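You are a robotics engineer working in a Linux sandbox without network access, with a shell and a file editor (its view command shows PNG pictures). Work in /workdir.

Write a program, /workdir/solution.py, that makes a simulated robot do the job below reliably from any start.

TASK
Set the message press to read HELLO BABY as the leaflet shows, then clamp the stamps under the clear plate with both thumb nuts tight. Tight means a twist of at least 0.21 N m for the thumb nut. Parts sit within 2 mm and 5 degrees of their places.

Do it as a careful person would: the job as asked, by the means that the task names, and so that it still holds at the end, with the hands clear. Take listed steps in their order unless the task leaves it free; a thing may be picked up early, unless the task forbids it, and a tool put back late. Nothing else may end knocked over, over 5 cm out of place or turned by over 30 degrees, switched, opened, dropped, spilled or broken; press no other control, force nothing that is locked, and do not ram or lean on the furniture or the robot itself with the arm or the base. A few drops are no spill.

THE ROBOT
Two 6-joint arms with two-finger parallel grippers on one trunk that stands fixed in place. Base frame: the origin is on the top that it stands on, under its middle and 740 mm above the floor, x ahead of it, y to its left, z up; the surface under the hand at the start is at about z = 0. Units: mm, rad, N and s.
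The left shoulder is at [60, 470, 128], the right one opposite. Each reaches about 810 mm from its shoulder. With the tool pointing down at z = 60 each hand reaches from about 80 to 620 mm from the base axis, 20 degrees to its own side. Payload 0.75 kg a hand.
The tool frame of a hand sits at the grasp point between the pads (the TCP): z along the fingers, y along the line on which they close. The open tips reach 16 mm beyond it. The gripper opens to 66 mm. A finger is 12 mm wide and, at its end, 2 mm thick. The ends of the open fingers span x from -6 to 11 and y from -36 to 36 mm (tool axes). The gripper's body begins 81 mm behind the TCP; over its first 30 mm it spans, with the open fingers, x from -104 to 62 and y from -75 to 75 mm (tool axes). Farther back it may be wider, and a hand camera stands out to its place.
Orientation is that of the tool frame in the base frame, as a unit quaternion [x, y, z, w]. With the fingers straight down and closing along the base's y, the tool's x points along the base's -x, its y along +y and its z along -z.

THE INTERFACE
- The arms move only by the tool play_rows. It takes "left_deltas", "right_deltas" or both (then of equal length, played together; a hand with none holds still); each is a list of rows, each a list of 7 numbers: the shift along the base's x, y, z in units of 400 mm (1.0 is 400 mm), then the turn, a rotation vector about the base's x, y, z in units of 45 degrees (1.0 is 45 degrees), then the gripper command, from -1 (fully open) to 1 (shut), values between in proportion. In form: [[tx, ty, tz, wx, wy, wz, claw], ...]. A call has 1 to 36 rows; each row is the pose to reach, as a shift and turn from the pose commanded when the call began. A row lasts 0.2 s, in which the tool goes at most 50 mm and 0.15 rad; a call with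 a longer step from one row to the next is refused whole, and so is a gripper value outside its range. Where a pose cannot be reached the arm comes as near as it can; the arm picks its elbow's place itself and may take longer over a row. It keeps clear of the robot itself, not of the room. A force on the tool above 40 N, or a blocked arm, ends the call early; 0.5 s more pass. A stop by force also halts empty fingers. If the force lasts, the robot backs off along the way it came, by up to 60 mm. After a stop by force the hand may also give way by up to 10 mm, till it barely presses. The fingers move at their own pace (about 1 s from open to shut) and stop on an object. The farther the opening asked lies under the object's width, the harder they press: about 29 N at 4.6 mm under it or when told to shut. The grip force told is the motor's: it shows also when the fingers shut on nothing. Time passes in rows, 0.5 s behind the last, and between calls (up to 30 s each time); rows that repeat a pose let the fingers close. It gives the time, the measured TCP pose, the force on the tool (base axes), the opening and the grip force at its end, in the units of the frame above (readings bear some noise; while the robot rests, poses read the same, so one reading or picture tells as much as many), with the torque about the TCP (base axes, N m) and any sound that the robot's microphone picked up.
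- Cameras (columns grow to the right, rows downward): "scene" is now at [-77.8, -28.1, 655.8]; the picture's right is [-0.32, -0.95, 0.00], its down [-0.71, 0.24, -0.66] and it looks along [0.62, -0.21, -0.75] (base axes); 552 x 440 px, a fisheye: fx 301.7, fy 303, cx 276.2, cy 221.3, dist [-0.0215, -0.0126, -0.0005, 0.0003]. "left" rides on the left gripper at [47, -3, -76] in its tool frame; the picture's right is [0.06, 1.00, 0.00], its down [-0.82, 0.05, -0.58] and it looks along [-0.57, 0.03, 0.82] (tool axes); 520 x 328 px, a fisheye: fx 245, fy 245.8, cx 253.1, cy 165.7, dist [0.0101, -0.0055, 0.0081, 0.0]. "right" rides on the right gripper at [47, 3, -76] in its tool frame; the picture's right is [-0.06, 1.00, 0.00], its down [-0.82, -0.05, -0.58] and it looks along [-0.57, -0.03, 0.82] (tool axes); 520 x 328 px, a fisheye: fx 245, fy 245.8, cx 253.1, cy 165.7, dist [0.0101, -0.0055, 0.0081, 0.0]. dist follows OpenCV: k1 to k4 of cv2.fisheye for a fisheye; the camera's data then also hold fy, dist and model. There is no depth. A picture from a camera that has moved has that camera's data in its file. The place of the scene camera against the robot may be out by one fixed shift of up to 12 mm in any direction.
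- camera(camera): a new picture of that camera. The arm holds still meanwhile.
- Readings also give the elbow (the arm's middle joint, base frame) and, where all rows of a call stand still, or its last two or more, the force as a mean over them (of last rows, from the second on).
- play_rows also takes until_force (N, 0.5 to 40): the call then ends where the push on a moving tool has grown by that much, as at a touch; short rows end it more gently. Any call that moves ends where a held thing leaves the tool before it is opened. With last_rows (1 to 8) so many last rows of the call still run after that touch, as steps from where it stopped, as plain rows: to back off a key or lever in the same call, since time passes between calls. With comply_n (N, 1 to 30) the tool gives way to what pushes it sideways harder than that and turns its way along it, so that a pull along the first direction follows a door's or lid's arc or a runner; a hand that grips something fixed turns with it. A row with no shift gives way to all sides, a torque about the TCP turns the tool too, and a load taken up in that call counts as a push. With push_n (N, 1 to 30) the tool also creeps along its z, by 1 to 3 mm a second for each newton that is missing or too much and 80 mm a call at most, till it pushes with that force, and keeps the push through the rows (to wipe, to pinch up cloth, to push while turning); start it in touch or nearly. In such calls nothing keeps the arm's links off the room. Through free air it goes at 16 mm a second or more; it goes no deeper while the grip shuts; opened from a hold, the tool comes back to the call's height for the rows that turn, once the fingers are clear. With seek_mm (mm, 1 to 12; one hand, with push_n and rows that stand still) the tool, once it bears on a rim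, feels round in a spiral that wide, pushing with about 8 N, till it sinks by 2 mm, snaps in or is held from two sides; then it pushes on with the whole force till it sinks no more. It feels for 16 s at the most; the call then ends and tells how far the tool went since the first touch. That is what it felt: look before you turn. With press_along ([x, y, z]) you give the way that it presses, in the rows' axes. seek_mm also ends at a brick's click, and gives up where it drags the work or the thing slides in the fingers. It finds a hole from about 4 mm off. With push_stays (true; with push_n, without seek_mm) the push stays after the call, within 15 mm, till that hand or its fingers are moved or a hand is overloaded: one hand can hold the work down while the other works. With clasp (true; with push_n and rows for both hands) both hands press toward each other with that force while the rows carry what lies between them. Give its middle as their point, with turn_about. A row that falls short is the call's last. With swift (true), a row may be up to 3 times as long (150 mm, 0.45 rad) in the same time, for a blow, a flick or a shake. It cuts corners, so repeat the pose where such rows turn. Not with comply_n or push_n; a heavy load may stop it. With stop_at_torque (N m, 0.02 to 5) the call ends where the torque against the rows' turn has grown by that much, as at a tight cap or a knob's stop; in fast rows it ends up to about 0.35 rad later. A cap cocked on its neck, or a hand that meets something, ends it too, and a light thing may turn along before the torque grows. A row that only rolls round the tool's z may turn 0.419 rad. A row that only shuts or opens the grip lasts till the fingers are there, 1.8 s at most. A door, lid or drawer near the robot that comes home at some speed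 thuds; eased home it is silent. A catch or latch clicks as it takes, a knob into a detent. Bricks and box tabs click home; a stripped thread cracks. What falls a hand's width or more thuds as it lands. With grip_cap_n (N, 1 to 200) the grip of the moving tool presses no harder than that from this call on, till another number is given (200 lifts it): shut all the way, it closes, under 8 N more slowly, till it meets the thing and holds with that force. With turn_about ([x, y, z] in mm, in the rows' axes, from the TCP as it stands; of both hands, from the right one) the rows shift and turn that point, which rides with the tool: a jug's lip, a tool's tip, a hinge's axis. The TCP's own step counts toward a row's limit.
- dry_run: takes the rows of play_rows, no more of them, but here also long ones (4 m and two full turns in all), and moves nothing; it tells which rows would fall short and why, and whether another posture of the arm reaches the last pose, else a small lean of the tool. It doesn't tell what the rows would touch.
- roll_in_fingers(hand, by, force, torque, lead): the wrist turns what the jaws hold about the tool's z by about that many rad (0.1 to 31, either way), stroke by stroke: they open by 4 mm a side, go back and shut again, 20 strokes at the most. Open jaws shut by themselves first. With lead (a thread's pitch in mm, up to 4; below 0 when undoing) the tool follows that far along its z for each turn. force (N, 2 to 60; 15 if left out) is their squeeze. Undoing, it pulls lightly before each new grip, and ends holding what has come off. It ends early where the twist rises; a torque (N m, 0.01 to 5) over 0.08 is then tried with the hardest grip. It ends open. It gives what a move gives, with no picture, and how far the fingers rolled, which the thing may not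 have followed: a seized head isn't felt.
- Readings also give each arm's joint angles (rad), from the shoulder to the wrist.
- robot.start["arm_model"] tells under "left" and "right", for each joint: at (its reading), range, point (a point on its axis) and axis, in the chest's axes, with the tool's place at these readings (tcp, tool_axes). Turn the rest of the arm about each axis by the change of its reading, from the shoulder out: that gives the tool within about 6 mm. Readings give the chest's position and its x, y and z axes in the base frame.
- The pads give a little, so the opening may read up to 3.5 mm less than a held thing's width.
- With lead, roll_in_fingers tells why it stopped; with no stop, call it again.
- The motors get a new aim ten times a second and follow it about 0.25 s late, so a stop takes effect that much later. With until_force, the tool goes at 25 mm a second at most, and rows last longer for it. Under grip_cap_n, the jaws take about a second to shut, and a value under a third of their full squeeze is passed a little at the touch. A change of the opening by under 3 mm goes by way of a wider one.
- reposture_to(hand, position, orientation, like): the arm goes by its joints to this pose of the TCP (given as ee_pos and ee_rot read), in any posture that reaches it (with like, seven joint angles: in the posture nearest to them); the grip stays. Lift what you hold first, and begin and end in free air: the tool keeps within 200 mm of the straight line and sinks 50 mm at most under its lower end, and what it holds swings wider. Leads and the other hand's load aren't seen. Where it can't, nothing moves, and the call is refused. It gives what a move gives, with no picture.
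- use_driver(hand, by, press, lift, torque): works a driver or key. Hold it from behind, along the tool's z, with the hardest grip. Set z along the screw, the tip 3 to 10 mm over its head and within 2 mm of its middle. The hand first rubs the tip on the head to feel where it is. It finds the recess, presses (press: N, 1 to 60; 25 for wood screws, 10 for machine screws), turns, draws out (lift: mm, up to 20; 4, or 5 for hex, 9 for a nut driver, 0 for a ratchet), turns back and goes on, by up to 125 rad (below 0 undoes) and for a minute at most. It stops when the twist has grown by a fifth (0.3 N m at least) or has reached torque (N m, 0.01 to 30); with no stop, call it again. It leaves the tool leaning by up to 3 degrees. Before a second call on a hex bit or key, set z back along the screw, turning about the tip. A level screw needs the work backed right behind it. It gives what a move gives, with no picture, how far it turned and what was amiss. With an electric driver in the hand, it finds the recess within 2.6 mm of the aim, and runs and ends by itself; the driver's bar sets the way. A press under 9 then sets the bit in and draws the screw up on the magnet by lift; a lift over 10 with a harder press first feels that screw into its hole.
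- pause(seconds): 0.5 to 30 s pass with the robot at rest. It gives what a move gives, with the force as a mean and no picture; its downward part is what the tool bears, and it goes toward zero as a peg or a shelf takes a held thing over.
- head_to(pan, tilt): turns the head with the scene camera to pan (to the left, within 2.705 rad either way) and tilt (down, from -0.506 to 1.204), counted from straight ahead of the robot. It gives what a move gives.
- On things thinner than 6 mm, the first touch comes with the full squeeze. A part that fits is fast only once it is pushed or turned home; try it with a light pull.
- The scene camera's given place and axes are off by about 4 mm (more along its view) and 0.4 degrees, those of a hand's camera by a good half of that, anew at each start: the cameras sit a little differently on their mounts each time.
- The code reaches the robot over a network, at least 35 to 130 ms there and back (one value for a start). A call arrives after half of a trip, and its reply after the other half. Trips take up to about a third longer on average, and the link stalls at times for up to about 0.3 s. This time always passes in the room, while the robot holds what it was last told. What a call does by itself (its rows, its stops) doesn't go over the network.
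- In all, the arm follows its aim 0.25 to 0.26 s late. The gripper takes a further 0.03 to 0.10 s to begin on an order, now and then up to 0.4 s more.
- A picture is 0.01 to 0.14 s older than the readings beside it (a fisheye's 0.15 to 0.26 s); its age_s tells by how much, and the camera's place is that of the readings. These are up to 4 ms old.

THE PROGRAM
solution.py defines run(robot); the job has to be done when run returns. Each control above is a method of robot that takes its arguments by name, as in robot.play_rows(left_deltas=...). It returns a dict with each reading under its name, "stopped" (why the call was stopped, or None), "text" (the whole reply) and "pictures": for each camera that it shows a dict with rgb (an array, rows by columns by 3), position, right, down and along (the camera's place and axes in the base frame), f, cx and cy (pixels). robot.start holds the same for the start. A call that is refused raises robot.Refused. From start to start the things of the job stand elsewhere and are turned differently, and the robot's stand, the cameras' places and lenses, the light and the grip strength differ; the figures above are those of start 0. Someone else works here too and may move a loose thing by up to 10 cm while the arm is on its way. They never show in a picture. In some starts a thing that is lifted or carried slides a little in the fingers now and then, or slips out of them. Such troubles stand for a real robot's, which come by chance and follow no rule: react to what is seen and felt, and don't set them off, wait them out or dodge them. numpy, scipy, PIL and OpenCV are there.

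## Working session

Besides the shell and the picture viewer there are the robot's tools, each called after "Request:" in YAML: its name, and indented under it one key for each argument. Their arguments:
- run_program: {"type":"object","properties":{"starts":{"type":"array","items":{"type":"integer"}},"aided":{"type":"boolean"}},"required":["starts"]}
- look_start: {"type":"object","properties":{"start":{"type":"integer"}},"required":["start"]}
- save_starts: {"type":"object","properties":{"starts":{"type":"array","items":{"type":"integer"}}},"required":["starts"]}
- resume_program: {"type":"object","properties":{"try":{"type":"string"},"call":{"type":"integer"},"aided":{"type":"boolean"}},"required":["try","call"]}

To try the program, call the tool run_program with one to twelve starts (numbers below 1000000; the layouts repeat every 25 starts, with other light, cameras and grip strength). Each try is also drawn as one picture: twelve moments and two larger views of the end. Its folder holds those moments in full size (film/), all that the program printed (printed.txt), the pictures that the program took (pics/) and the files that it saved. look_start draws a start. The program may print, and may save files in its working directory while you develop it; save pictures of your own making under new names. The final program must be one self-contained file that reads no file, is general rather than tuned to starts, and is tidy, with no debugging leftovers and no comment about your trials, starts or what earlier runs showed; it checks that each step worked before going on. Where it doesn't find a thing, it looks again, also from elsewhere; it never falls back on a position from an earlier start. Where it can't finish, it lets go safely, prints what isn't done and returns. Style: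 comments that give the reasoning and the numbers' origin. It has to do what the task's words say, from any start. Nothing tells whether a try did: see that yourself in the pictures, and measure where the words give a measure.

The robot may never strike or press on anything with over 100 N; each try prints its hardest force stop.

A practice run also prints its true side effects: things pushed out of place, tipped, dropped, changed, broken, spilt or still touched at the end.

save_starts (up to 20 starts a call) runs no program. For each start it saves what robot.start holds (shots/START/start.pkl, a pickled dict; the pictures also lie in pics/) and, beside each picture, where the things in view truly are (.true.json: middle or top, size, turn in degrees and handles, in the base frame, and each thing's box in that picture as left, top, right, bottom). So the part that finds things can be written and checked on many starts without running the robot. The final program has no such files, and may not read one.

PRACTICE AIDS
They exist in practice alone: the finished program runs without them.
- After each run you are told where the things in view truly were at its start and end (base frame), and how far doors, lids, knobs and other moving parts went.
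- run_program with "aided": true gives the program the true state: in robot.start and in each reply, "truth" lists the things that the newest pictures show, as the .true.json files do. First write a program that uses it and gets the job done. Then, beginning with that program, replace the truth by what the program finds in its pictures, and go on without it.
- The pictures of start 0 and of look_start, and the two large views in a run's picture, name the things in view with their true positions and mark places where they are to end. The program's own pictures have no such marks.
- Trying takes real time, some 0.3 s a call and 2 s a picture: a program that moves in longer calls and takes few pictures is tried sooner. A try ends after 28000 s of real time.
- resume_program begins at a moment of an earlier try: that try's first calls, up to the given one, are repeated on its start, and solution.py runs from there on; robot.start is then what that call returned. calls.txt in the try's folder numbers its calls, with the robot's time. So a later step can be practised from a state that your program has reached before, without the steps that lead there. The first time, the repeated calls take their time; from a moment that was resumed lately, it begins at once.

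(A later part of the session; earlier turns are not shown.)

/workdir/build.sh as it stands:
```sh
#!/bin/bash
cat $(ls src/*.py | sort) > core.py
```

```bash
cd /workdir; f() { grep -v "stock\|upright\|tipped\|checkpoint\|bear\|  press\|lower\|  load\|insert\|attempt" | cut -c1-150; }; echo == 32; awk '/DROPPED/{f++} f>=2' runs/040_start32/notes.txt | f | head -30; echo == 36; awk '/DROPPED/{f++} f>=2' runs/040_start36/notes.txt | f | head -30; echo == 40; awk '/DROPPED/{f++} f>=1' runs/040_start40/notes.txt | f | head -50;  echo == 34; awk '/DROPPED/{f++} f>=1' runs/040_start34/notes.txt | f | head -60
```

```text
== 32
[c170 v50 t314] DROPPED nut [ 181.58 -208.41  109.74] None
[c171 v50 t315] TROUBLE the arm was stopped: the held thing left
[c178 v52 t325] measure stamp [ -24.14    2.39    8.31 -431.44 1468.63  419.77]
[c187 v53 t340] measure stamp None
[c187 v53 t340] measure nut None
[c189 v54 t342] measure stamp None
[c189 v54 t342] measure nut None
[c191 v55 t344] measure stamp None
[c191 v55 t344] measure nut None
[c193 v56 t346] measure stamp None
[c193 v56 t346] measure nut None
[c198 v58 t356] measure stamp None
[c198 v58 t356] measure nut None
[c210 v63 t385] measure stamp None
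[c210 v63 t385] measure nut None
[c221 v68 t410] measure stamp None
[c221 v68 t410] measure nut None
[c237 v76 t440] measure stamp None
[c237 v76 t440] measure nut None
[c239 v77 t442] measure stamp None
[c239 v77 t442] measure nut None
[c241 v78 t449] measure stamp None
[c241 v78 t449] measure nut None
[c243 v79 t451] measure stamp None
[c243 v79 t451] measure nut None
[c246 v80 t456] measure stamp None
[c246 v80 t456] measure nut None
[c248 v81 t460] measure stamp [    8.58   -18.17    20.34 -1209.17 -1192.16  1211.81]
[c250 v82 t462] measure stamp [    8.06    -2.15    13.32     4.75 -1576.95    12.34]
[c252 v83 t465] measure stamp [    7.88    -8.51    13.55    -3.96 -1558.67     3.26]
== 36
[c159 v48 t390] DROPPED nut [ 348.53 -120.41   98.29] None
[c160 v48 t391] TROUBLE the arm was stopped: the held thing left
[c167 v50 t400] measure stamp [    8.48    -1.      11.25 -1517.77  -490.38   464.65]
[c188 v57 t440] measure stamp None
[c188 v57 t440] measure nut None
[c208 v66 t480] measure stamp None
[c208 v66 t480] measure nut None
[c214 v69 t494] measure stamp None
[c214 v69 t494] measure nut None
[c216 v70 t496] measure stamp None
[c216 v70 t496] measure nut None
[c218 v71 t498] measure stamp None
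[c218 v71 t498] measure nut None
[c220 v72 t500] measure stamp None
[c220 v72 t500] measure nut None
[c223 v73 t508] measure stamp None
[c223 v73 t508] measure nut None
[c225 v74 t511] measure stamp None
[c225 v74 t511] measure nut None
[c227 v75 t512] measure stamp None
[c227 v75 t512] measure nut None
[c229 v76 t515] measure stamp None
[c229 v76 t515] measure nut None
[c231 v77 t517] measure stamp None
[c231 v77 t517] measure nut None
[c234 v78 t524] measure stamp None
[c234 v78 t524] measure nut None
== 40
[c108 v35 t217] DROPPED nut [262.16 -63.76 130.65] None
[c109 v35 t218] TROUBLE the arm was stopped: the held thing left
[c116 v37 t229] measure stamp [   14.61   -15.25    14.91  -486.16 -1510.79  -450.04]
[c116 v37 t229] MOVE nut [490.53  45.26   0.03] left 6.68 41.4 False [180. -20.]
[c120 v38 t273]   nut 0.91 0.96 3
[c120 v38 t273] measure nut [ 0.73 -0.07 -0.1   5.97 13.58 -3.29]
[c124 v38 t278] gripped nut 25.4 -2.17
[c130 v40 t288]   down 1 -0.05
[c131 v40 t289]   down 4 3.98
[c134 v40 t293] MOVE nut [180.49 -22.65   1.79] right 0.51 41.4 True [306.18 -42.43]
[c138 v41 t305]   nut 0.91 0.35 3
[c138 v41 t305] measure nut [ -1.74  -0.36  -0.47  -2.4  -13.01   5.48]
[c142 v41 t311] gripped nut 25.3 -0.15
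[c152 v45 t323]   rolled 5.5 1.63
[c155 v46 t325]   nut 0.86 0.1 3
[c155 v46 t325] seated? nut [ 0.39  0.28  0.   -6.19 -4.37  0.  ]
[c164 v47 t338] measure stamp None
[c164 v47 t338] measure nut None
[c166 v48 t340] measure stamp None
[c166 v48 t340] measure nut None
[c168 v49 t343] measure stamp None
[c168 v49 t343] measure nut None
[c170 v50 t345] measure stamp None
[c170 v50 t345] measure nut None
[c173 v51 t349] measure stamp None
[c173 v51 t349] measure nut None
[c196 v61 t403] measure stamp None
[c196 v61 t403]   nut 0.36 11.6 93
[c196 v61 t403] measure nut None
[c198 v62 t409] measure stamp [  -9.43   -9.49   20.63  209.88 1554.49 -221.36]
[c214 v70 t438] measure stamp None
[c214 v70 t438] measure nut None
[c216 v71 t442] measure stamp None
[c216 v71 t442] measure nut None
[c218 v72 t444] measure stamp [ -15.24    4.38   19.09 1219.79 1207.11 1204.64]
[c220 v73 t447] measure stamp None
[c220 v73 t447] measure nut None
[c222 v74 t449] measure stamp None
[c222 v74 t449] measure nut None
[c224 v75 t452] measure stamp None
[c224 v75 t452] measure nut None
[c226 v76 t453] measure stamp [   14.81     0.33    21.03  1216.18 -1208.62 -1205.06]
[c229 v77 t459] measure stamp None
[c229 v77 t459] measure nut None
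[c232 v78 t462] measure stamp None
[c232 v78 t462] measure nut None
[c234 v79 t466] measure stamp None
[c234 v79 t466] measure nut None
[c237 v80 t470] measure stamp None
[c237 v80 t470] measure nut None
== 34
[c91 v32 t158] DROPPED nut [274.15  -9.76 122.02] None
[c92 v32 t159] TROUBLE the arm was stopped: the held thing left
[c97 v33 t166] MOVE nut [ 485.47 -240.33    0.03] right 0.56 41.4 True [246.02  53.09]
[c100 v34 t172]   nut 0.92 0.14 3
[c100 v34 t172] measure nut [ 0.62 -1.24  0.82  6.19  1.49 -1.83]
[c104 v34 t178] gripped nut 25.3 -0.85
[c121 v41 t197]   rolled 9.8 1.08
[c124 v42 t200]   nut 0.87 0.19 3
[c124 v42 t200] seated? nut [ 0.1   0.24  0.   -3.84 -4.33  0.  ]
[c144 v48 t237] measure stamp None
[c144 v48 t237] measure nut None
[c153 v52 t258] measure stamp None
[c153 v52 t258] measure nut None
[c155 v53 t260] measure stamp None
[c155 v53 t260] measure nut None
[c160 v55 t272] measure stamp None
[c160 v55 t272]   nut 0.9 83.48 93
[c160 v55 t272] measure nut [ -12.86   -2.59   13.01  722.62 1268.71 -201.46]
[c160 v55 t272] MOVE nut [317.14  15.41  12.65] right 18.48 36.4 False [ 360. -200.]
[c164 v56 t306] measure nut None
[c164 v56 t306] TROUBLE the nut is no longer where it was
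[c170 v58 t316] measure stamp None
[c170 v58 t316] measure nut None
[c173 v59 t319]   nut 0.64 102.51 93
[c173 v59 t319] measure nut [  -7.33    8.51   15.5  1430.66 1085.56  247.85]
[c176 v60 t333] measure stamp None
[c176 v60 t333] measure nut None
[c178 v61 t335] measure stamp None
[c178 v61 t335] measure nut None
[c181 v62 t342] measure stamp None
[c181 v62 t342] measure nut None
[c183 v63 t345] measure stamp None
[c183 v63 t345] measure nut None
[c183 v63 t345] TROUBLE the fingers find no room at the nut
[c190 v65 t379]   nut 1.04 88.52 93
[c190 v65 t379] measure nut [  -7.92    7.76   13.85  797.49 1328.02 -220.41]
[c192 v66 t384] measure stamp [ -0.37   4.99  -0.75 -12.34   6.49  -2.12]
[c192 v66 t384] MOVE nut [318.08  15.76  13.21] right 20.46 36.4 False [ 360. -200.]
[c196 v67 t413]   nut 0.48 91.91 93
[c196 v67 t413] measure nut None
[c196 v67 t413] TROUBLE the nut is no longer where it was
[c204 v69 t432]   nut 0.91 83.72 93
[c204 v69 t432] measure nut [  -8.72    6.73   13.34  710.08 1282.75 -252.26]
[c206 v70 t437] measure stamp None
[c206 v70 t437] measure nut None
[c206 v70 t437] MOVE nut [317.28  14.73  12.89] right 18.67 36.4 False [ 360. -200.]
[c210 v71 t466] measure nut None
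[c210 v71 t466] TROUBLE the nut is no longer where it was
[c217 v73 t476]   nut 0.5 43.8 93
[c217 v73 t476] measure nut None
[c220 v74 t482]   nut 0.5 42.46 93
[c220 v74 t482] measure nut None
[c223 v75 t489]   nut 0.83 96.44 93
[c223 v75 t489] measure nut [  -9.22    6.48   14.16  836.83 1465.9  -220.5 ]
[c226 v76 t504] measure stamp None
[c226 v76 t504] measure nut None
[c229 v77 t511] measure stamp None
[c229 v77 t511] measure nut None
[c231 v78 t513] measure stamp None
[c231 v78 t513] measure nut None
```

```bash
cd /workdir && ls && wc -l src/*.py && md5sum final_031.py && cat final.sh && cat mk.sh
```

```text
__pycache__
an1.py
an10.py
an11.py
an12.py
an13.py
an14.py
an14_.py
an15.py
an16.py
an17.py
an18.py
an19.py
an2.py
an20.py
an21.py
an22.py
an23.py
an24.py
an25.py
an26.py
an27.py
an28.py
an29.py
an3.py
an30.py
an31.py
an32.py
an33.py
an34.py
an35.py
an36.py
an37.py
an38.py
an39.py
an4.py
an40.py
an41.py
an42.py
an43.py
an44.py
an45.py
an46.py
an47.py
an48.py
an49.py
an5.py
an50.py
an51.py
an52.py
an53.py
an54.py
an55.py
an56.py
an57.py
an58.py
an59.py
an6.py
an60.py
an61.py
an62.py
an63.py
an64.py
an65.py
an66.py
an67.py
an68.py
an69.py
an7.py
an70.py
an71.py
an72.py
an73.py
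an74.py
an75.py
an76.py
an8.py
an9.py
ba.py
ba2.py
ba3.py
build.sh
cmd.pkl
core.py
dev.py
devrun.py
dims.py
em.py
exp.py
exp2.py
final.sh
final_020.py
final_031.py
fing.py
kin0.py
let.py
lst.py
mk.sh
mont.py
pics
plot.py
resume.txt
runs
seat0.pkl
seat1.pkl
shots
solution.py
src
src_031
src_ctx10
src_ctx11
src_ctx12
src_ctx4
src_ctx7
src_ctx8
src_ctx9
start0
sv.py
sv2.py
sweep.py
top.py
tplan.py
tr.py
v
vis0.py
vw.py
x_drop.py
x_look.py
x_main.py
x_nut1.py
x_nutdrop.py
x_old10.py
x_old8.py
x_old9.py
x_perch.py
z_head.txt
z_run.py
zoom.py
   138 src/a_geom.py
   195 src/b_view.py
   172 src/c_models.py
    58 src/d_kin.py
   217 src/e_arm.py
   131 src/f_survey.py
   121 src/g_routes.py
    97 src/h_calibrate.py
   232 src/i_find.py
   155 src/j_things.py
   101 src/k_plan.py
   203 src/l_place.py
   330 src/m_job.py
  2150 total
df3dbc234e915c20e9af542c79bcca0a  final_031.py
#!/bin/bash
cd /workdir; ./build.sh
cat z_head.txt core.py z_run.py | grep -v '# DEV$' > solution.py
python -c "import ast;ast.parse(open('solution.py').read())"; grep -nE "note\(|checkpoint|devrun" solution.py; wc -l solution.py
#!/bin/bash
# dev build: solution.py = dev header + src + a main
cd /workdir; ./build.sh
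( echo "import sys; sys.path.insert(0,'/workdir'); import devrun"; cat core.py ${1:-x_main.py} ) > solution.py
python -c "import ast;ast.parse(open('solution.py').read())"
```

```bash
cd /workdir && grep -n "def \|^class " src/*.py | head -300
```

```text
src/a_geom.py:16:class Trouble(Exception):
src/a_geom.py:20:class Unfinished(Exception):
src/a_geom.py:26:def rot(vector):
src/a_geom.py:30:def rotvec(matrix):
src/a_geom.py:34:def pose(place=(0, 0, 0), axes=np.eye(3)):
src/a_geom.py:40:def flat(x, y, z=0.0, yaw=0.0):
src/a_geom.py:44:def inverse(p):
src/a_geom.py:48:def apply(p, points):
src/a_geom.py:52:def from_twist(twist):
src/a_geom.py:56:def to_twist(p):
src/a_geom.py:60:def hand_down(yaw=0.0):
src/a_geom.py:65:def raised(p, height):
src/a_geom.py:69:def yaw_of(p):
src/a_geom.py:73:def tilt_of(p):
src/a_geom.py:77:def apart(a, b):
src/a_geom.py:82:def wrap(angle):
src/a_geom.py:86:def unit(vectors):
src/a_geom.py:90:def spread(mm, rad):
src/a_geom.py:95:def box(p, low, high):
src/a_geom.py:101:def moved(p, boxes):
src/a_geom.py:105:def corners(boxes):
src/a_geom.py:110:def column(p, radius, low, high):
src/a_geom.py:116:def clearance(points, boxes):
src/a_geom.py:127:def hidden(points, boxes):
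src/b_view.py:7:def lines(path, kind, pitch, margin=1.5, closed=False):
src/b_view.py:20:def rectangle(half_x, half_y, z, kind, pitch, margin=1.5, at=(0, 0)):
src/b_view.py:25:def circle(radius, z, kind, count, at=(0, 0)):
src/b_view.py:31:def placed(p, samples):
src/b_view.py:35:class View:
src/b_view.py:38:    def __init__(self, picture):
src/b_view.py:55:    def ground(self):
src/b_view.py:59:    def _bent(self, angle):
src/b_view.py:62:    def project(self, points):
src/b_view.py:68:    def pixels(self, points):
src/b_view.py:72:    def rays(self, pixels):
src/b_view.py:80:    def on_level(self, pixels, height):
src/b_view.py:85:    def sample(self, image, pixels):
src/b_view.py:90:    def shows(self, pixels):
src/b_view.py:95:    def answers(self, samples, reach):
src/b_view.py:122:    def slopes(self, p, local, normal):
src/b_view.py:130:    def fit(self, samples, guess, prior, reaches=(6, 2, 2), own=(), others=(), start=None):
src/b_view.py:160:def best_step(answer, offsets, jacobian, prior, off):
src/b_view.py:179:def nearest_peaks(answer, offsets):
src/b_view.py:190:class Fit:
src/b_view.py:193:    def __init__(self, p, information, quality, count):
src/c_models.py:9:def finger_lines(opening):
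src/c_models.py:21:def finger_slice(opening, side, back):
src/c_models.py:30:def hand_points(opening):
src/c_models.py:65:def strokes(letter):
src/c_models.py:71:def edges(block, pitch):
src/c_models.py:78:def stamp_lines(letter, foot=False):
src/c_models.py:89:def press_lines(eye, letters=()):
src/c_models.py:106:def facing(samples, eye):
src/c_models.py:119:def plate_lines(eye, dark=False):
src/c_models.py:130:def nut_lines(eye):
src/c_models.py:153:def press_boxes(p):
src/c_models.py:160:def leaflet_box(p, depth, margin=0):
src/c_models.py:170:def base_boxes(shoulder):
src/d_kin.py:7:class Linkage:
src/d_kin.py:10:    def __init__(self, model, chest):
src/d_kin.py:21:    def frames(self, q):
src/d_kin.py:29:    def forward(self, q):
src/d_kin.py:32:    def jacobian(self, q):
src/d_kin.py:37:    def backward(self, p):
src/d_kin.py:52:    def loads(self, q):
src/e_arm.py:10:class Arm:
src/e_arm.py:13:    def __init__(self, robot, name):
src/e_arm.py:30:    def reading(self):
src/e_arm.py:34:    def opening(self):
src/e_arm.py:38:    def pose(self):
src/e_arm.py:42:    def held_up(self):
src/e_arm.py:47:    def bears(self):
src/e_arm.py:52:    def rolled(self):
src/e_arm.py:56:    def twist(self):
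src/e_arm.py:61:    def shoulder(self):
src/e_arm.py:64:    def bend(self, q):
src/e_arm.py:70:    def pose_at(self, q):
src/e_arm.py:73:    def takes(self, q, margin):
src/e_arm.py:78:    def joints_for(self, p, margin=0.06):
src/e_arm.py:86:    def lead(self, q, way):
src/e_arm.py:90:    def aim_for(self, q, way):
src/e_arm.py:96:    def straight(self, start, p):
src/e_arm.py:109:    def go(self, *poses, **options):
src/e_arm.py:119:    def lower(self, p):
src/e_arm.py:133:    def follow(self, path, **options):
src/e_arm.py:146:    def roll(self, angle, step, **options):
src/e_arm.py:151:    def rows(self, aims):
src/e_arm.py:156:    def play(self, path, opening=None, touching=False, rest=1, **options):
src/e_arm.py:180:    def settle(self, planned, turned, travel):
src/e_arm.py:192:    def lose_track(self):
src/e_arm.py:198:    def grip(self, opening, **options):
src/e_arm.py:204:    def look(self):
src/e_arm.py:211:    def mask_fingers(self, view, opening):
src/f_survey.py:10:def tints(rgb, table):
src/f_survey.py:16:def matches(layer, parts, yaw):
src/f_survey.py:28:def best_match(layer, parts, yaws, bonus=0.0):
src/f_survey.py:38:def mirrored(*rectangles):
src/f_survey.py:43:class Survey:
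src/f_survey.py:46:    def __init__(self, view):
src/f_survey.py:52:    def pixels(self, height):
src/f_survey.py:55:    def maps(self, height):
src/f_survey.py:60:    def teal(self, height):
src/f_survey.py:64:    def cover(self, boxes):
src/f_survey.py:73:    def press(self):
src/f_survey.py:84:    def trays(self):
src/f_survey.py:95:    def leaflet(self):
src/f_survey.py:108:    def plate(self):
src/f_survey.py:116:    def small_things(self, floor=0):
src/g_routes.py:8:def robot_boxes(arms):
src/g_routes.py:12:class Space:
src/g_routes.py:15:    def __init__(self, arm, boxes, load=None):
src/g_routes.py:24:    def points(self, p, opening):
src/g_routes.py:27:    def gaps(self, q, opening):
src/g_routes.py:34:    def aloft(self, q):
src/g_routes.py:47:    def across(self, a, b):
src/g_routes.py:63:    def swing(self, a, b):
src/g_routes.py:67:    def drawn_in(self, q, radius, height):
src/g_routes.py:73:    def route(self, goal, opening):
src/g_routes.py:100:    def travel(self, p, opening=None):
src/g_routes.py:109:    def viewpoint(self, target, depth, yaws=range(0, 360, 45), leans=(0, 20, 35, -20)):
src/h_calibrate.py:5:def seat_camera(arm):
src/h_calibrate.py:12:def bracket_search(view, guess, doubt, seed):
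src/h_calibrate.py:31:class Calibration:
src/h_calibrate.py:39:    def __init__(self, arm, press):
src/h_calibrate.py:44:    def set(self, values):
src/h_calibrate.py:48:    def miss(self, values, q, seen):
src/h_calibrate.py:53:    def misses(self, values):
src/h_calibrate.py:61:    def slopes(self, function):
src/h_calibrate.py:65:    def add(self, view):
src/h_calibrate.py:85:def calibrate(arm, press, boxes):
src/i_find.py:8:def straightened(view, p, half):
src/i_find.py:15:def inked(view, p, half):
src/i_find.py:26:def letter_patch(letter, degrees):
src/i_find.py:34:def best_letter(view, face, reach, turns):
src/i_find.py:48:def fit_stamp(view, guess, letter, prior, reaches=(6, 2, 2)):
src/i_find.py:56:def fit_askew(view, guess, letter, tight, loose):
src/i_find.py:66:def face_shown(view, p):
src/i_find.py:71:def read_face(view, p):
src/i_find.py:77:def find_upright(view, place, reach):
src/i_find.py:94:def pink_middle(view, plane, reach, least):
src/i_find.py:110:def resting(p, body, floor):
src/i_find.py:115:def lying(spot, tip, body):
src/i_find.py:120:def find_tipped(view, place, reach, known):
src/i_find.py:125:    def fitted(p, reaches):
src/i_find.py:149:def fit_round(view, guess, model, prior, reaches=(6, 2, 2), start=None):
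src/i_find.py:156:def brass_shown(view, p):
src/i_find.py:163:def find_nut(view, place, reach):
src/i_find.py:165:    def fitted(tip, yaw, lean, handicap):
src/i_find.py:186:def fit_fallen_plate(view, guess, prior, reaches):
src/i_find.py:188:    def model(p, eye):
src/i_find.py:200:def find_plate(view, guess):
src/i_find.py:214:def find_knobs(view, place, reach):
src/i_find.py:224:def find_fallen_plate(view, near):
src/j_things.py:10:def tips_at(height, yaw, pitch, depth=0.0, aside=0.0):
src/j_things.py:16:class Thing:
src/j_things.py:26:    def __init__(self, p, strength=1.0):
src/j_things.py:30:    def __str__(self):
src/j_things.py:34:    def named(cls, letter):
src/j_things.py:38:    def seat(cls, at):
src/j_things.py:42:    def middle(self):
src/j_things.py:46:    def lying(self):
src/j_things.py:50:    def opaque(self):
src/j_things.py:53:    def boxes(self):
src/j_things.py:58:    def outline(self):
src/j_things.py:63:    def offset(self, seat, p):
src/j_things.py:66:    def alike(self, p):
src/j_things.py:69:    def nearest(self, p):
src/j_things.py:73:    def seated(self, view, seat):
src/j_things.py:82:class Stamp(Thing):
src/j_things.py:92:    def turns(self):
src/j_things.py:95:    def find(self, view, place, reach):
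src/j_things.py:105:    def fit(self, view, guess, prior, reaches):
src/j_things.py:108:    def seated(self, view, seat):
src/j_things.py:118:class Nut(Thing):
src/j_things.py:129:    def offset(self, seat, p):
src/j_things.py:134:    def find(self, view, place, reach):
src/j_things.py:138:    def fit(self, view, guess, prior, reaches):
src/j_things.py:142:class Plate(Thing):
src/j_things.py:148:    def boxes(self):
src/j_things.py:151:    def find(self, view, place, reach):
src/j_things.py:154:    def fit(self, view, guess, prior, reaches):
src/k_plan.py:13:def lean_cost(tool):
src/k_plan.py:19:def effort(space, p, grasp):
src/k_plan.py:36:def cheapest(p, options, bound):
src/k_plan.py:46:def stances(thing):
src/k_plan.py:51:def free_spots(thing, boxes, stance, detour):
src/k_plan.py:64:def regrasp(thing, seat, stance, starts, ends, boxes, best):
src/k_plan.py:80:def plan(thing, seat, arms, boxes, active):
src/l_place.py:5:class Workplace:
src/l_place.py:8:    def __init__(self, robot):
src/l_place.py:17:    def plate(self):
src/l_place.py:20:    def boxes(self, *without):
src/l_place.py:23:    def space(self, arm):
src/l_place.py:26:    def park(self, arm):
src/l_place.py:30:    def use(self, arm):
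src/l_place.py:36:    def overview(self, pan):
src/l_place.py:43:    def prepare(self):
src/l_place.py:52:    def take_inventory(self):
src/l_place.py:59:    def find_fixtures(self):
src/l_place.py:79:    def take_stock(self, view, near=None):
src/l_place.py:94:    def floor_at(self, p):
src/l_place.py:103:    def measure(self, thing, view, reach):
src/l_place.py:118:    def lose(self, thing, near):
src/l_place.py:121:    def doubt(self, *places):
src/l_place.py:128:    def look_at(self, target, depth, **ways):
src/l_place.py:138:    def inspect(self, thing):
src/l_place.py:153:    def inspect_all(self, least):
src/l_place.py:159:    def look_round(self, near):
src/l_place.py:172:    def searches(self):
src/l_place.py:192:    def provide(self, kind, letter):
src/m_job.py:13:class Job(Workplace):
src/m_job.py:14:    def sight_press(self, arm, view):
src/m_job.py:29:    def sight_load(self, arm, view, may_turn=True):
src/m_job.py:45:    def pick(self, thing, move):
src/m_job.py:73:    def let_go(self, arm):
src/m_job.py:81:    def put_down(self, arm, p):
src/m_job.py:93:    def push(self, arm, seat, tool):
src/m_job.py:103:    def insert(self, arm, seat):
src/m_job.py:131:    def start_thread(self, arm):
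src/m_job.py:140:    def seated(self, thing, view):
src/m_job.py:147:    def confirm(self, thing, view=None):
src/m_job.py:162:    def recover(self):
src/m_job.py:185:    def bring(self, thing, move, at):
src/m_job.py:201:    def advance(self, kind, letter, at):
src/m_job.py:227:    def persist(self, step, tries, failure):
src/m_job.py:241:    def set_part(self, kind, letter, at):
src/m_job.py:245:    def set_message(self):
src/m_job.py:251:    def wound_back(self, arm, p):
src/m_job.py:259:    def grip_nut(self, arm, nut):
src/m_job.py:275:    def turn_nut(self, arm, gap):
src/m_job.py:295:    def tighten(self, at):
src/m_job.py:315:    def work(self):
src/m_job.py:325:    def leave(self):
```

```bash
cd /workdir && cat src/i_find.py src/j_things.py
```

```text
# ------------------------------------------------------------------ things in a hand's picture (poses on the map)

GRAIN = 0.5         # mm a pixel of a straightened patch


def straightened(view, p, half):
    """The picture's part on the plane z = 0 of p, out to half either way; x runs down the rows."""
    steps = np.arange(-half, half + GRAIN / 2, GRAIN)
    pixels = view.pixels(apply(p, np.stack(np.meshgrid(steps, steps, [0.0], indexing="ij"), axis=-1)[:, :, 0]))
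    return view.sample(view.rgb, pixels), view.shows(pixels)


def inked(view, p, half):
    """Ink is a narrow line that is darker, above all in green, than what lies on both sides of it."""
    rgb, shown = straightened(view, p, half)
    red, green, blue = np.moveaxis(np.log(rgb + 8), -1, 0)
    dark = cv2.morphologyEx(green, cv2.MORPH_BLACKHAT, np.ones((9, 9), np.uint8))
    pink = cv2.GaussianBlur(red + blue - 2 * green, (0, 0), 1.5)
    pink -= np.median(pink[shown]) if shown.any() else 0
    return np.clip(dark, 0, 0.7) * np.clip(pink / 0.15 + 0.2, 0, 1) * shown


@functools.cache
def letter_patch(letter, degrees):
    patch = np.zeros((8 * 49, 8 * 49), np.uint8)
    for stroke in strokes(letter):
        points = (stroke @ rot((0, 0, degrees * DEG)).T)[:, 1::-1] / GRAIN * 8 + 195.5
        cv2.polylines(patch, [points.round().astype(np.int32)], False, 255, 27)
    return cv2.GaussianBlur(cv2.resize(patch, (49, 49), interpolation=cv2.INTER_AREA).astype(np.float32), (0, 0), 1)


def best_letter(view, face, reach, turns):
    """(likeness, letter, pose of the face) of the letter that is most like the ink within reach of face."""
    ink, best = inked(view, face, 12 + reach), (0.0, None, face)
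    # A faint noise floor keeps blank patches from matching by chance.
    ink = (ink + 0.02 * (np.indices(ink.shape).sum(axis=0) % 2)).astype(np.float32)
    steps = np.arange(-reach, reach + GRAIN / 2, GRAIN)
    for letter, degrees in itertools.product(LETTERS, turns):
        scores = cv2.matchTemplate(ink, letter_patch(letter, degrees), cv2.TM_CCOEFF_NORMED)
        row, col = np.unravel_index(scores.argmax(), scores.shape)
        if scores[row, col] > best[0]:
            best = (float(scores[row, col]), letter, face @ flat(steps[row], steps[col], 0, degrees * DEG))
    return best


def fit_stamp(view, guess, letter, prior, reaches=(6, 2, 2)):
    """Fits a stamp, with the prior's axes in the middle of its head. Gives its pose and the fit's quality."""
    middle = HEAD[0]
    samples = placed(inverse(middle), stamp_lines(letter, tilt_of(guess) > 0.6))
    fit = view.fit(samples, inverse(view.pose) @ guess @ middle, prior, reaches, moved(inverse(middle), [HEAD, FOOT]))
    return view.pose @ fit.pose @ inverse(middle), fit.quality


def fit_askew(view, guess, letter, tight, loose):
    """Fits a stamp with a tight prior on its lean, and with a loose one, which has to do clearly better.

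    Seen from straight above, the faint lower edges fold onto the strong upper ones; that proves nothing.
    """
    plain, askew = fit_stamp(view, guess, letter, tight), fit_stamp(view, guess, letter, loose, (8, 4, 2, 2))
    leans = np.linalg.norm(rotvec(inverse(plain[0]) @ askew[0])) > 6 * DEG
    return askew if leans and askew[1] > plain[1] + 0.06 and face_shown(view, askew[0]) < math.cos(14 * DEG) else plain


def face_shown(view, p):
    """The cosine of the angle under which the camera sees a stamp's face."""
    return float(unit(view.pose[:3, 3] - apply(p, (0, 0, FACE))) @ p[:3, 2])


def read_face(view, p):
    """(likeness, letter, pose) from the face of a stamp whose head has been fitted either way round."""
    likeness, letter, face = best_letter(view, p @ pose((0, 0, FACE)), 1.5, (0, 180))
    return likeness, letter, p if face[:3, 0] @ p[:3, 0] > 0 else p @ flat(0, 0, 0, math.pi)


def find_upright(view, place, reach):
    """(pose, letter) of a stamp that shows its letter within reach of place, or None."""
    likeness, letter, face = best_letter(view, flat(*place[:2], place[2] + FACE), reach, range(0, 360, 8))
    if likeness < 0.5:
        return None
    p = face @ pose((0, 0, -FACE))
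    for _ in range(2):
        # It may stand askew on the edge of something.
        p, quality = fit_askew(view, p, letter, *(spread((3, 3, 4), (lean, lean, 0.1)) for lean in (0.015, 0.2)))
        before = letter
        likeness, letter, p = read_face(view, p)
        note("  upright", before, letter, likeness, quality, tilt_of(p) / DEG)  # DEV
        if letter == before and likeness > 0.8 and quality > 0.45:
            return p, letter
    return None


def pink_middle(view, plane, reach, least):
    """The middle of the patch nearest to the plane's origin that is pinker than its surroundings by least, or None."""
    half = reach + 30
    rgb, shown = straightened(view, plane, half)
    red, green, blue = np.moveaxis(np.log(cv2.GaussianBlur(rgb, (0, 0), 2) + 8), -1, 0)
    pink = red + blue - 2 * green
    if not shown.any():
        return None
    pink = np.clip(pink - np.median(pink[shown & (pink > np.percentile(pink[shown], 40))]), 0, 2 * least) * shown
    pink = cv2.GaussianBlur(pink, (0, 0), 7 / GRAIN)
    offsets = np.moveaxis(np.indices(pink.shape), 0, -1) * GRAIN - half
    peaks = offsets[(pink == ndimage.maximum_filter(pink, 21)) & (pink > 0.6 * least)]
    peaks = [peak for peak in peaks if np.hypot(*peak) < reach]
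    return apply(plane, (*min(peaks, key=np.linalg.norm), 0)) if peaks else None


def resting(p, body, floor):
    """The pose, raised or lowered till the body's lowest corner is on the floor."""
    return raised(p, floor - corners(moved(p, body))[:, 2].min())


def lying(spot, tip, body):
    """The pose of a body that is tipped by these degrees, and rests on the spot with its middle above it."""
    return resting(spot @ pose(axes=rot(np.array(tip) * DEG)) @ inverse(body[0][0]), body, spot[2, 3])


def find_tipped(view, place, reach, known):
    """(pose, letter or None) of a stamp that lies on a side or on its face near place, or None.

    From some sides several poses fit about as well, so the known one is given a head start.
    """
    def fitted(p, reaches):
        return fit_stamp(view, p, None, spread(4, np.where(np.abs(p[2, :3]) > 0.5, 0.12, 0.015)), reaches)

    middle = pink_middle(view, pose(place + 18 * UP), reach, 0.04)
    if middle is None:
        return None
    tips = ((90, 0, 0), 360), ((0, 90, 0), 360), ((180, 0, 0), 180)
    guesses = [flat(*middle[:2], 0, yaw * DEG) @ pose(axes=rot(np.array(tip) * DEG)) @ pose((0, 0, -12))
               for tip, yaws in tips for yaw in range(0, yaws, 15)]
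    found = sorted((fitted(resting(p, [HEAD, FOOT], place[2]), (7, 2)) for p in guesses), key=lambda item: -item[1])
    starts = [(p, 0.0) for p, _ in found[:8]]
    if tilt_of(known) > 45 * DEG:
        starts.append((fitted(known, (7, 2))[0], 0.15))
    ranked = []
    for start, lead in starts:
        p, quality = fitted(start, (2, 2))
        likeness, letter, turned = read_face(view, p) if face_shown(view, p) > 0.25 else (0.4, None, p)
        # A face in view has to show a letter.
        ranked.append((quality + lead + 0.4 * (likeness - 0.4), turned, letter if likeness > 0.7 else None))
    ranked.sort(key=lambda item: -item[0])
    note("  tipped", [(round(s, 2), l, np.round(p[:3, 2], 1).tolist()) for s, p, l in ranked[:4]])  # DEV
    return ranked[0][1:] if ranked[0][0] > 0.45 else None


def fit_round(view, guess, model, prior, reaches=(6, 2, 2), start=None):
    """Fits a nut or the plate, whose outlines depend on where the camera is. Gives the pose and the quality."""
    guess, start = (None if p is None else inverse(view.pose) @ p for p in (guess, start))
    fit = view.fit(model(inverse(guess if start is None else start)[:3, 3]), guess, prior, reaches, start=start)
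    return view.pose @ fit.pose, fit.quality


def brass_shown(view, p):
    """How much of a nut's hub, were it at p, the picture shows in yellow; the disc alone looks alike either way up."""
    points = apply(inverse(view.pose) @ p, circle(5, 1.5, STEP, 16)[:, :3])
    yellow = tints(view.sample(view.rgb, view.project(points)), view.ground)[3] < -0.5
    return np.mean(yellow & ~hidden(points, moved(inverse(view.pose) @ p, DISC)))


def find_nut(view, place, reach):
    """A nut that has fallen may lie anyhow, but such a free fit has to do clearly better than a level one."""
    def fitted(tip, yaw, lean, handicap):
        guess = lying(flat(*middle[:2], place[2], yaw * DEG), (0, tip, 0), DISC + [HUB])
        p, quality = fit_round(view, guess, nut_lines, spread(3, (lean, lean, 0.15)), (8, 4, 2, 2))
        if lean > 0.1:
            p, quality = fit_round(view, p, nut_lines, spread(2, 0.1), (2, 2))
        upturned = p @ pose(20 * UP, rot((math.pi, 0, 0)))
        return quality + 0.3 * (brass_shown(view, p) - brass_shown(view, upturned)) - handicap, p

    # A level plane would smear what is seen from the side.
    axes = view.pose[:3, :3] if unit(view.pose[:3, 3] - place)[2] < 0.6 else np.eye(3)
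    middle = pink_middle(view, pose(place + 12 * UP, axes), reach, 0.3)
    if middle is None:
        return None
    fits = [fitted(0, yaw + 22.5, 0.015, 0) for yaw in (0, 15, 30)]
    if max(score for score, _ in fits) < 0.75:
        fits += [fitted(tip, yaw, 0.15, 0.07) for tip in (10, 40, 90, 140, 170) for yaw in range(0, 360, 20)]
    score, p = max(fits, key=lambda fit: fit[0])
    note("  nut", score, tilt_of(p) / DEG, len(fits))  # DEV
    return p if score > 0.55 else None


def fit_fallen_plate(view, guess, prior, reaches):
    """Over a teal tray the sheet's tint is lost, and the knob stands out by its shade alone."""
    def model(p, eye):
        samples = plate_lines(eye)
        knob = samples[:, 6] == TEAL
        beside = apply(p, samples[:, :3] * np.where(knob[:, None], (1.3, 1.3, 1), (1.1, 1.04, 1)))
        over = tints(view.sample(view.rgb, view.pixels(beside)), view.ground)[1] > 0.12
        samples[over & knob, 6] = STEP
        return samples[knob | ~over]

    rough, _ = fit_round(view, guess, functools.partial(model, guess), prior, reaches)
    return fit_round(view, guess, functools.partial(model, rough), prior, (2, 2), start=rough)


def find_plate(view, guess):
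    """The dark outline is tried on the table only; over the press it would settle on the deck's edges."""
    models = [plate_lines, functools.partial(plate_lines, dark=True)] if guess[2, 3] < 10 else [plate_lines]
    prior = spread((7, 7, 4), (0.015, 0.015, 0.05))
    p, quality = max((fit_round(view, guess, model, prior, (18, 8, 4, 2, 2)) for model in models),
                     key=lambda found: found[1])
    note("  plate", quality)  # DEV
    if quality > 0.6:
        return p
    p, quality = fit_fallen_plate(view, guess, spread(4, 0.04), (12, 6, 2, 2))
    note("  plate as fallen", quality)  # DEV
    return p if quality > 0.55 else None


def find_knobs(view, place, reach):
    """Pixels of the round teal patches near place that are about as wide as the plate's knob, the clearest first."""
    rgb, shown = straightened(view, pose(place), reach)
    teal = ndimage.minimum_filter(tints(rgb, view.ground)[1] * shown, 30)
    grey = cv2.GaussianBlur(rgb.mean(axis=2), (0, 0), 1.5).astype(np.uint8)
    circles = cv2.HoughCircles(grey, cv2.HOUGH_GRADIENT, 1, 20, param1=14, param2=10, minRadius=22, maxRadius=33)
    return [view.pixels(place + (row * GRAIN - reach, col * GRAIN - reach, 0))
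            for col, row, _ in ([] if circles is None else circles[0]) if teal[int(row), int(col)] > 0.08]


def find_fallen_plate(view, near):
    """The plate where it does not look dark: across a tray or the press, or with a long edge propped up on one."""
    knobs = find_knobs(view, np.r_[near[:2, 3], 45], 130)[:2]
    guesses = [flat(*view.on_level(knob, top), yaw * DEG) @ pose(axes=rot((0, lean * DEG, 0))) @ pose(-KNOB_RIM * UP)
               for knob in knobs for top, lean in ((36, 0), (61, 0), (46, 22), (46, -22)) for yaw in range(0, 180, 15)]
    p, quality = max((fit_fallen_plate(view, guess, spread((2, 2, 7), 0.08), (12, 6, 2, 2)) for guess in guesses),
                     key=lambda found: found[1], default=(None, 0))
    note("  fallen plate", quality, len(guesses))  # DEV
    return p if quality > 0.55 else None


# ------------------------------------------------------------------ the loose things and their grasps

# The tool's pose in the thing's frame, the width gripped, and what it adds to the cost of setting the thing home.
Grasp = collections.namedtuple("Grasp", "tool width drawback")
PITCHES = (0, 12, -12, 25, -25, 38, -38)


def tips_at(height, yaw, pitch, depth=0.0, aside=0.0):
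    """The tool that closes level on a point of a thing's axis, with its tips so far beyond and beside it."""
    leaning = hand_down(yaw * DEG) @ pose(axes=rot((0, pitch * DEG, 0)))
    return pose((0, 0, height)) @ leaning @ pose((aside, 0, depth) - TIPS)


class Thing:
    """A loose thing. Till a hand's camera has measured it, only its place is known, to about 10 mm.

    body: its boxes. turns: its symmetries. tips: the other ways in which it can lie. height: of its seat on the
    press. entry: how far above that it bears on a rim when it misses. feet: where it would bear. placed: the place on
    the press where it has been set, or None.
    """

    letter, doubted, feet, turns, tips = None, False, [(0, 0, 0)], (0, 180), ()

    def __init__(self, p, strength=1.0):
        self.pose, self.strength = p, strength
        self.measured, self.placed, self.looks, self.failed = False, None, 0, collections.Counter()

    def __str__(self):
        return self.named(self.letter)

    @classmethod
    def named(cls, letter):
        return f"{cls.__name__.lower()} {letter or ''}".strip()

    @classmethod
    def seat(cls, at):
        return flat(*at, cls.height)

    @property
    def middle(self):
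        return self.pose @ self.body[0][0]

    @property
    def lying(self):
        return tilt_of(self.pose) > 45 * DEG

    @property
    def opaque(self):
        return self.body

    def boxes(self):
        if self.measured:
            return moved(self.pose, self.body)
        return [box(self.pose, (-19, -19, 0), (19, 19, 28))] if self.strength > SURE else []

    def outline(self):
        """Points all over the body, 12 mm apart at the most, so that no other thing fits between them."""
        return np.vstack([apply(middle, list(itertools.product(*(np.linspace(-h, h, 2 + int(h / 6)) for h in half))))
                          for middle, half in self.body])

    def offset(self, seat, p):
        return min((to_twist(inverse(seat) @ other) for other in self.alike(p)), key=lambda off: abs(off[5]))

    def alike(self, p):
        return [p @ flat(0, 0, 0, turn * DEG) for turn in self.turns]

    def nearest(self, p):
        """Of the poses that look like p, the one nearest to the pose known so far."""
        return max(self.alike(p), key=lambda other: np.sum(other[:3, :3] * self.pose[:3, :3]))

    def seated(self, view, seat):
        """The pose at which the view shows the thing in its seat, to the task's 2 mm and 5 degrees, or None."""
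        self.pose = self.nearest(seat)
        p = self.find(view, seat[:3, 3], 8)
        off = np.full(6, np.inf) if p is None else self.offset(seat, p)
        note("seated?", self, off)  # DEV
        return p if np.abs(off[:3]).max() < 2 and np.linalg.norm(off[3:]) < 5 * DEG else None


class Stamp(Thing):
    body, height, entry = [HEAD, FOOT], SEAT, 5.1
    tips = (90, 0, 0), (-90, 0, 0), (0, 90, 0), (0, -90, 0), (180, 0, 0)
    # Seated, the upper 11 mm of the head stand above the deck, and the rows leave room only across the long side.
    # A lying stamp is taken 3 mm higher, to pass over the 12 mm high tray that it may lie against.
    grasps = [Grasp(tips_at(13.5, yaw, side + pitch, -1 - abs(pitch) / 30 - 3 * bool(side % 180 and abs(pitch) < 30)),
                    25.7 if yaw % 180 else 21.5, 0 if yaw % 180 and not side and abs(pitch) < 30 else np.inf)
              for yaw in range(0, 360, 90) for side in range(0, 360, 90) for pitch in PITCHES]

    @property
    def turns(self):
        return (0, 180) if self.letter in (None, "H", "O") else (0,)

    def find(self, view, place, reach):
        p, letter = find_upright(view, place, reach) or find_tipped(view, place, reach, self.pose) or (None, None)
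        if p is None:
            return None
        if self.doubted and tilt_of(p) > 45 * DEG:
            letter = None
        known, self.letter = self.letter, letter
        p, self.letter = self.nearest(p), letter or known
        return p

    def fit(self, view, guess, prior, reaches):
        return fit_stamp(view, guess, self.letter, prior, reaches)

    def seated(self, view, seat):
        """A pocket leaves 0.7 mm and 2 degrees of play. A stamp on its rim is higher, and so seems to stand aside."""
        p, quality = self.fit(view, seat, spread((0.6, 0.6, 0.3), (0.01, 0.01, 0.025)), (4, 2, 2))
        likeness, letter, p = read_face(view, p)
        off = self.offset(seat, p)
        note("seated?", self, letter, likeness, quality, off)  # DEV
        reads = letter == self.letter and likeness > 0.85 and quality > 0.55
        return p if reads and math.hypot(*off[:2]) < 0.9 and abs(off[5]) < 2 * DEG else None


class Nut(Thing):
    # A nut sinks 4.4 mm onto its stud before the thread takes.
    body, height, entry, turns, bears = DISC + [HUB], 45.4, 4.4, range(0, 360, 45), False
    tips = (0, 90, 0), (0, 180, 0)
    # Each pad takes two lobes, 11 mm apart; it is that wide only from 2 mm behind its tip on.
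    # From below the tips go less deep, as the disc of an upturned nut lies right on the table.
    grasps = [Grasp(tips_at(10, yaw + 22.5, side + pitch, depth - abs(pitch) / 12, 0.5), 26.4,
                    np.inf if side or pitch else 0)
              for yaw in range(0, 360, 45) for side, depth in ((0, 6), (90, 7), (180, 3), (270, 7))
              for pitch in PITCHES]

    def offset(self, seat, p):
        """On its stud, a nut may be turned anyhow, and lower by any way."""
        off = super().offset(seat, p)
        return np.r_[off[:2], max(off[2], 0), off[3:5], 0]

    def find(self, view, place, reach):
        p = find_nut(view, place, reach)
        return None if p is None else self.nearest(p)

    def fit(self, view, guess, prior, reaches):
        return fit_round(view, guess, nut_lines, prior, reaches)


class Plate(Thing):
    body, opaque, height, entry, feet = [KNOB, SHEET], [KNOB], 33.5, 15.5, [(*at, 0) for at in STUDS]
    # Fingers that close along the plate keep it from tipping on one stud, and the camera sees both its ends.
    grasps = [Grasp(tips_at(28, yaw, pitch, 5), 27.4, 1.5 * abs(math.sin(yaw * DEG)))
              for yaw in range(0, 360, 30) for pitch in PITCHES]

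    def boxes(self):
        return moved(self.pose, self.body)

    def find(self, view, place, reach):
        return find_plate(view, self.pose)

    def fit(self, view, guess, prior, reaches):
        return fit_round(view, guess, plate_lines, prior, reaches)
```

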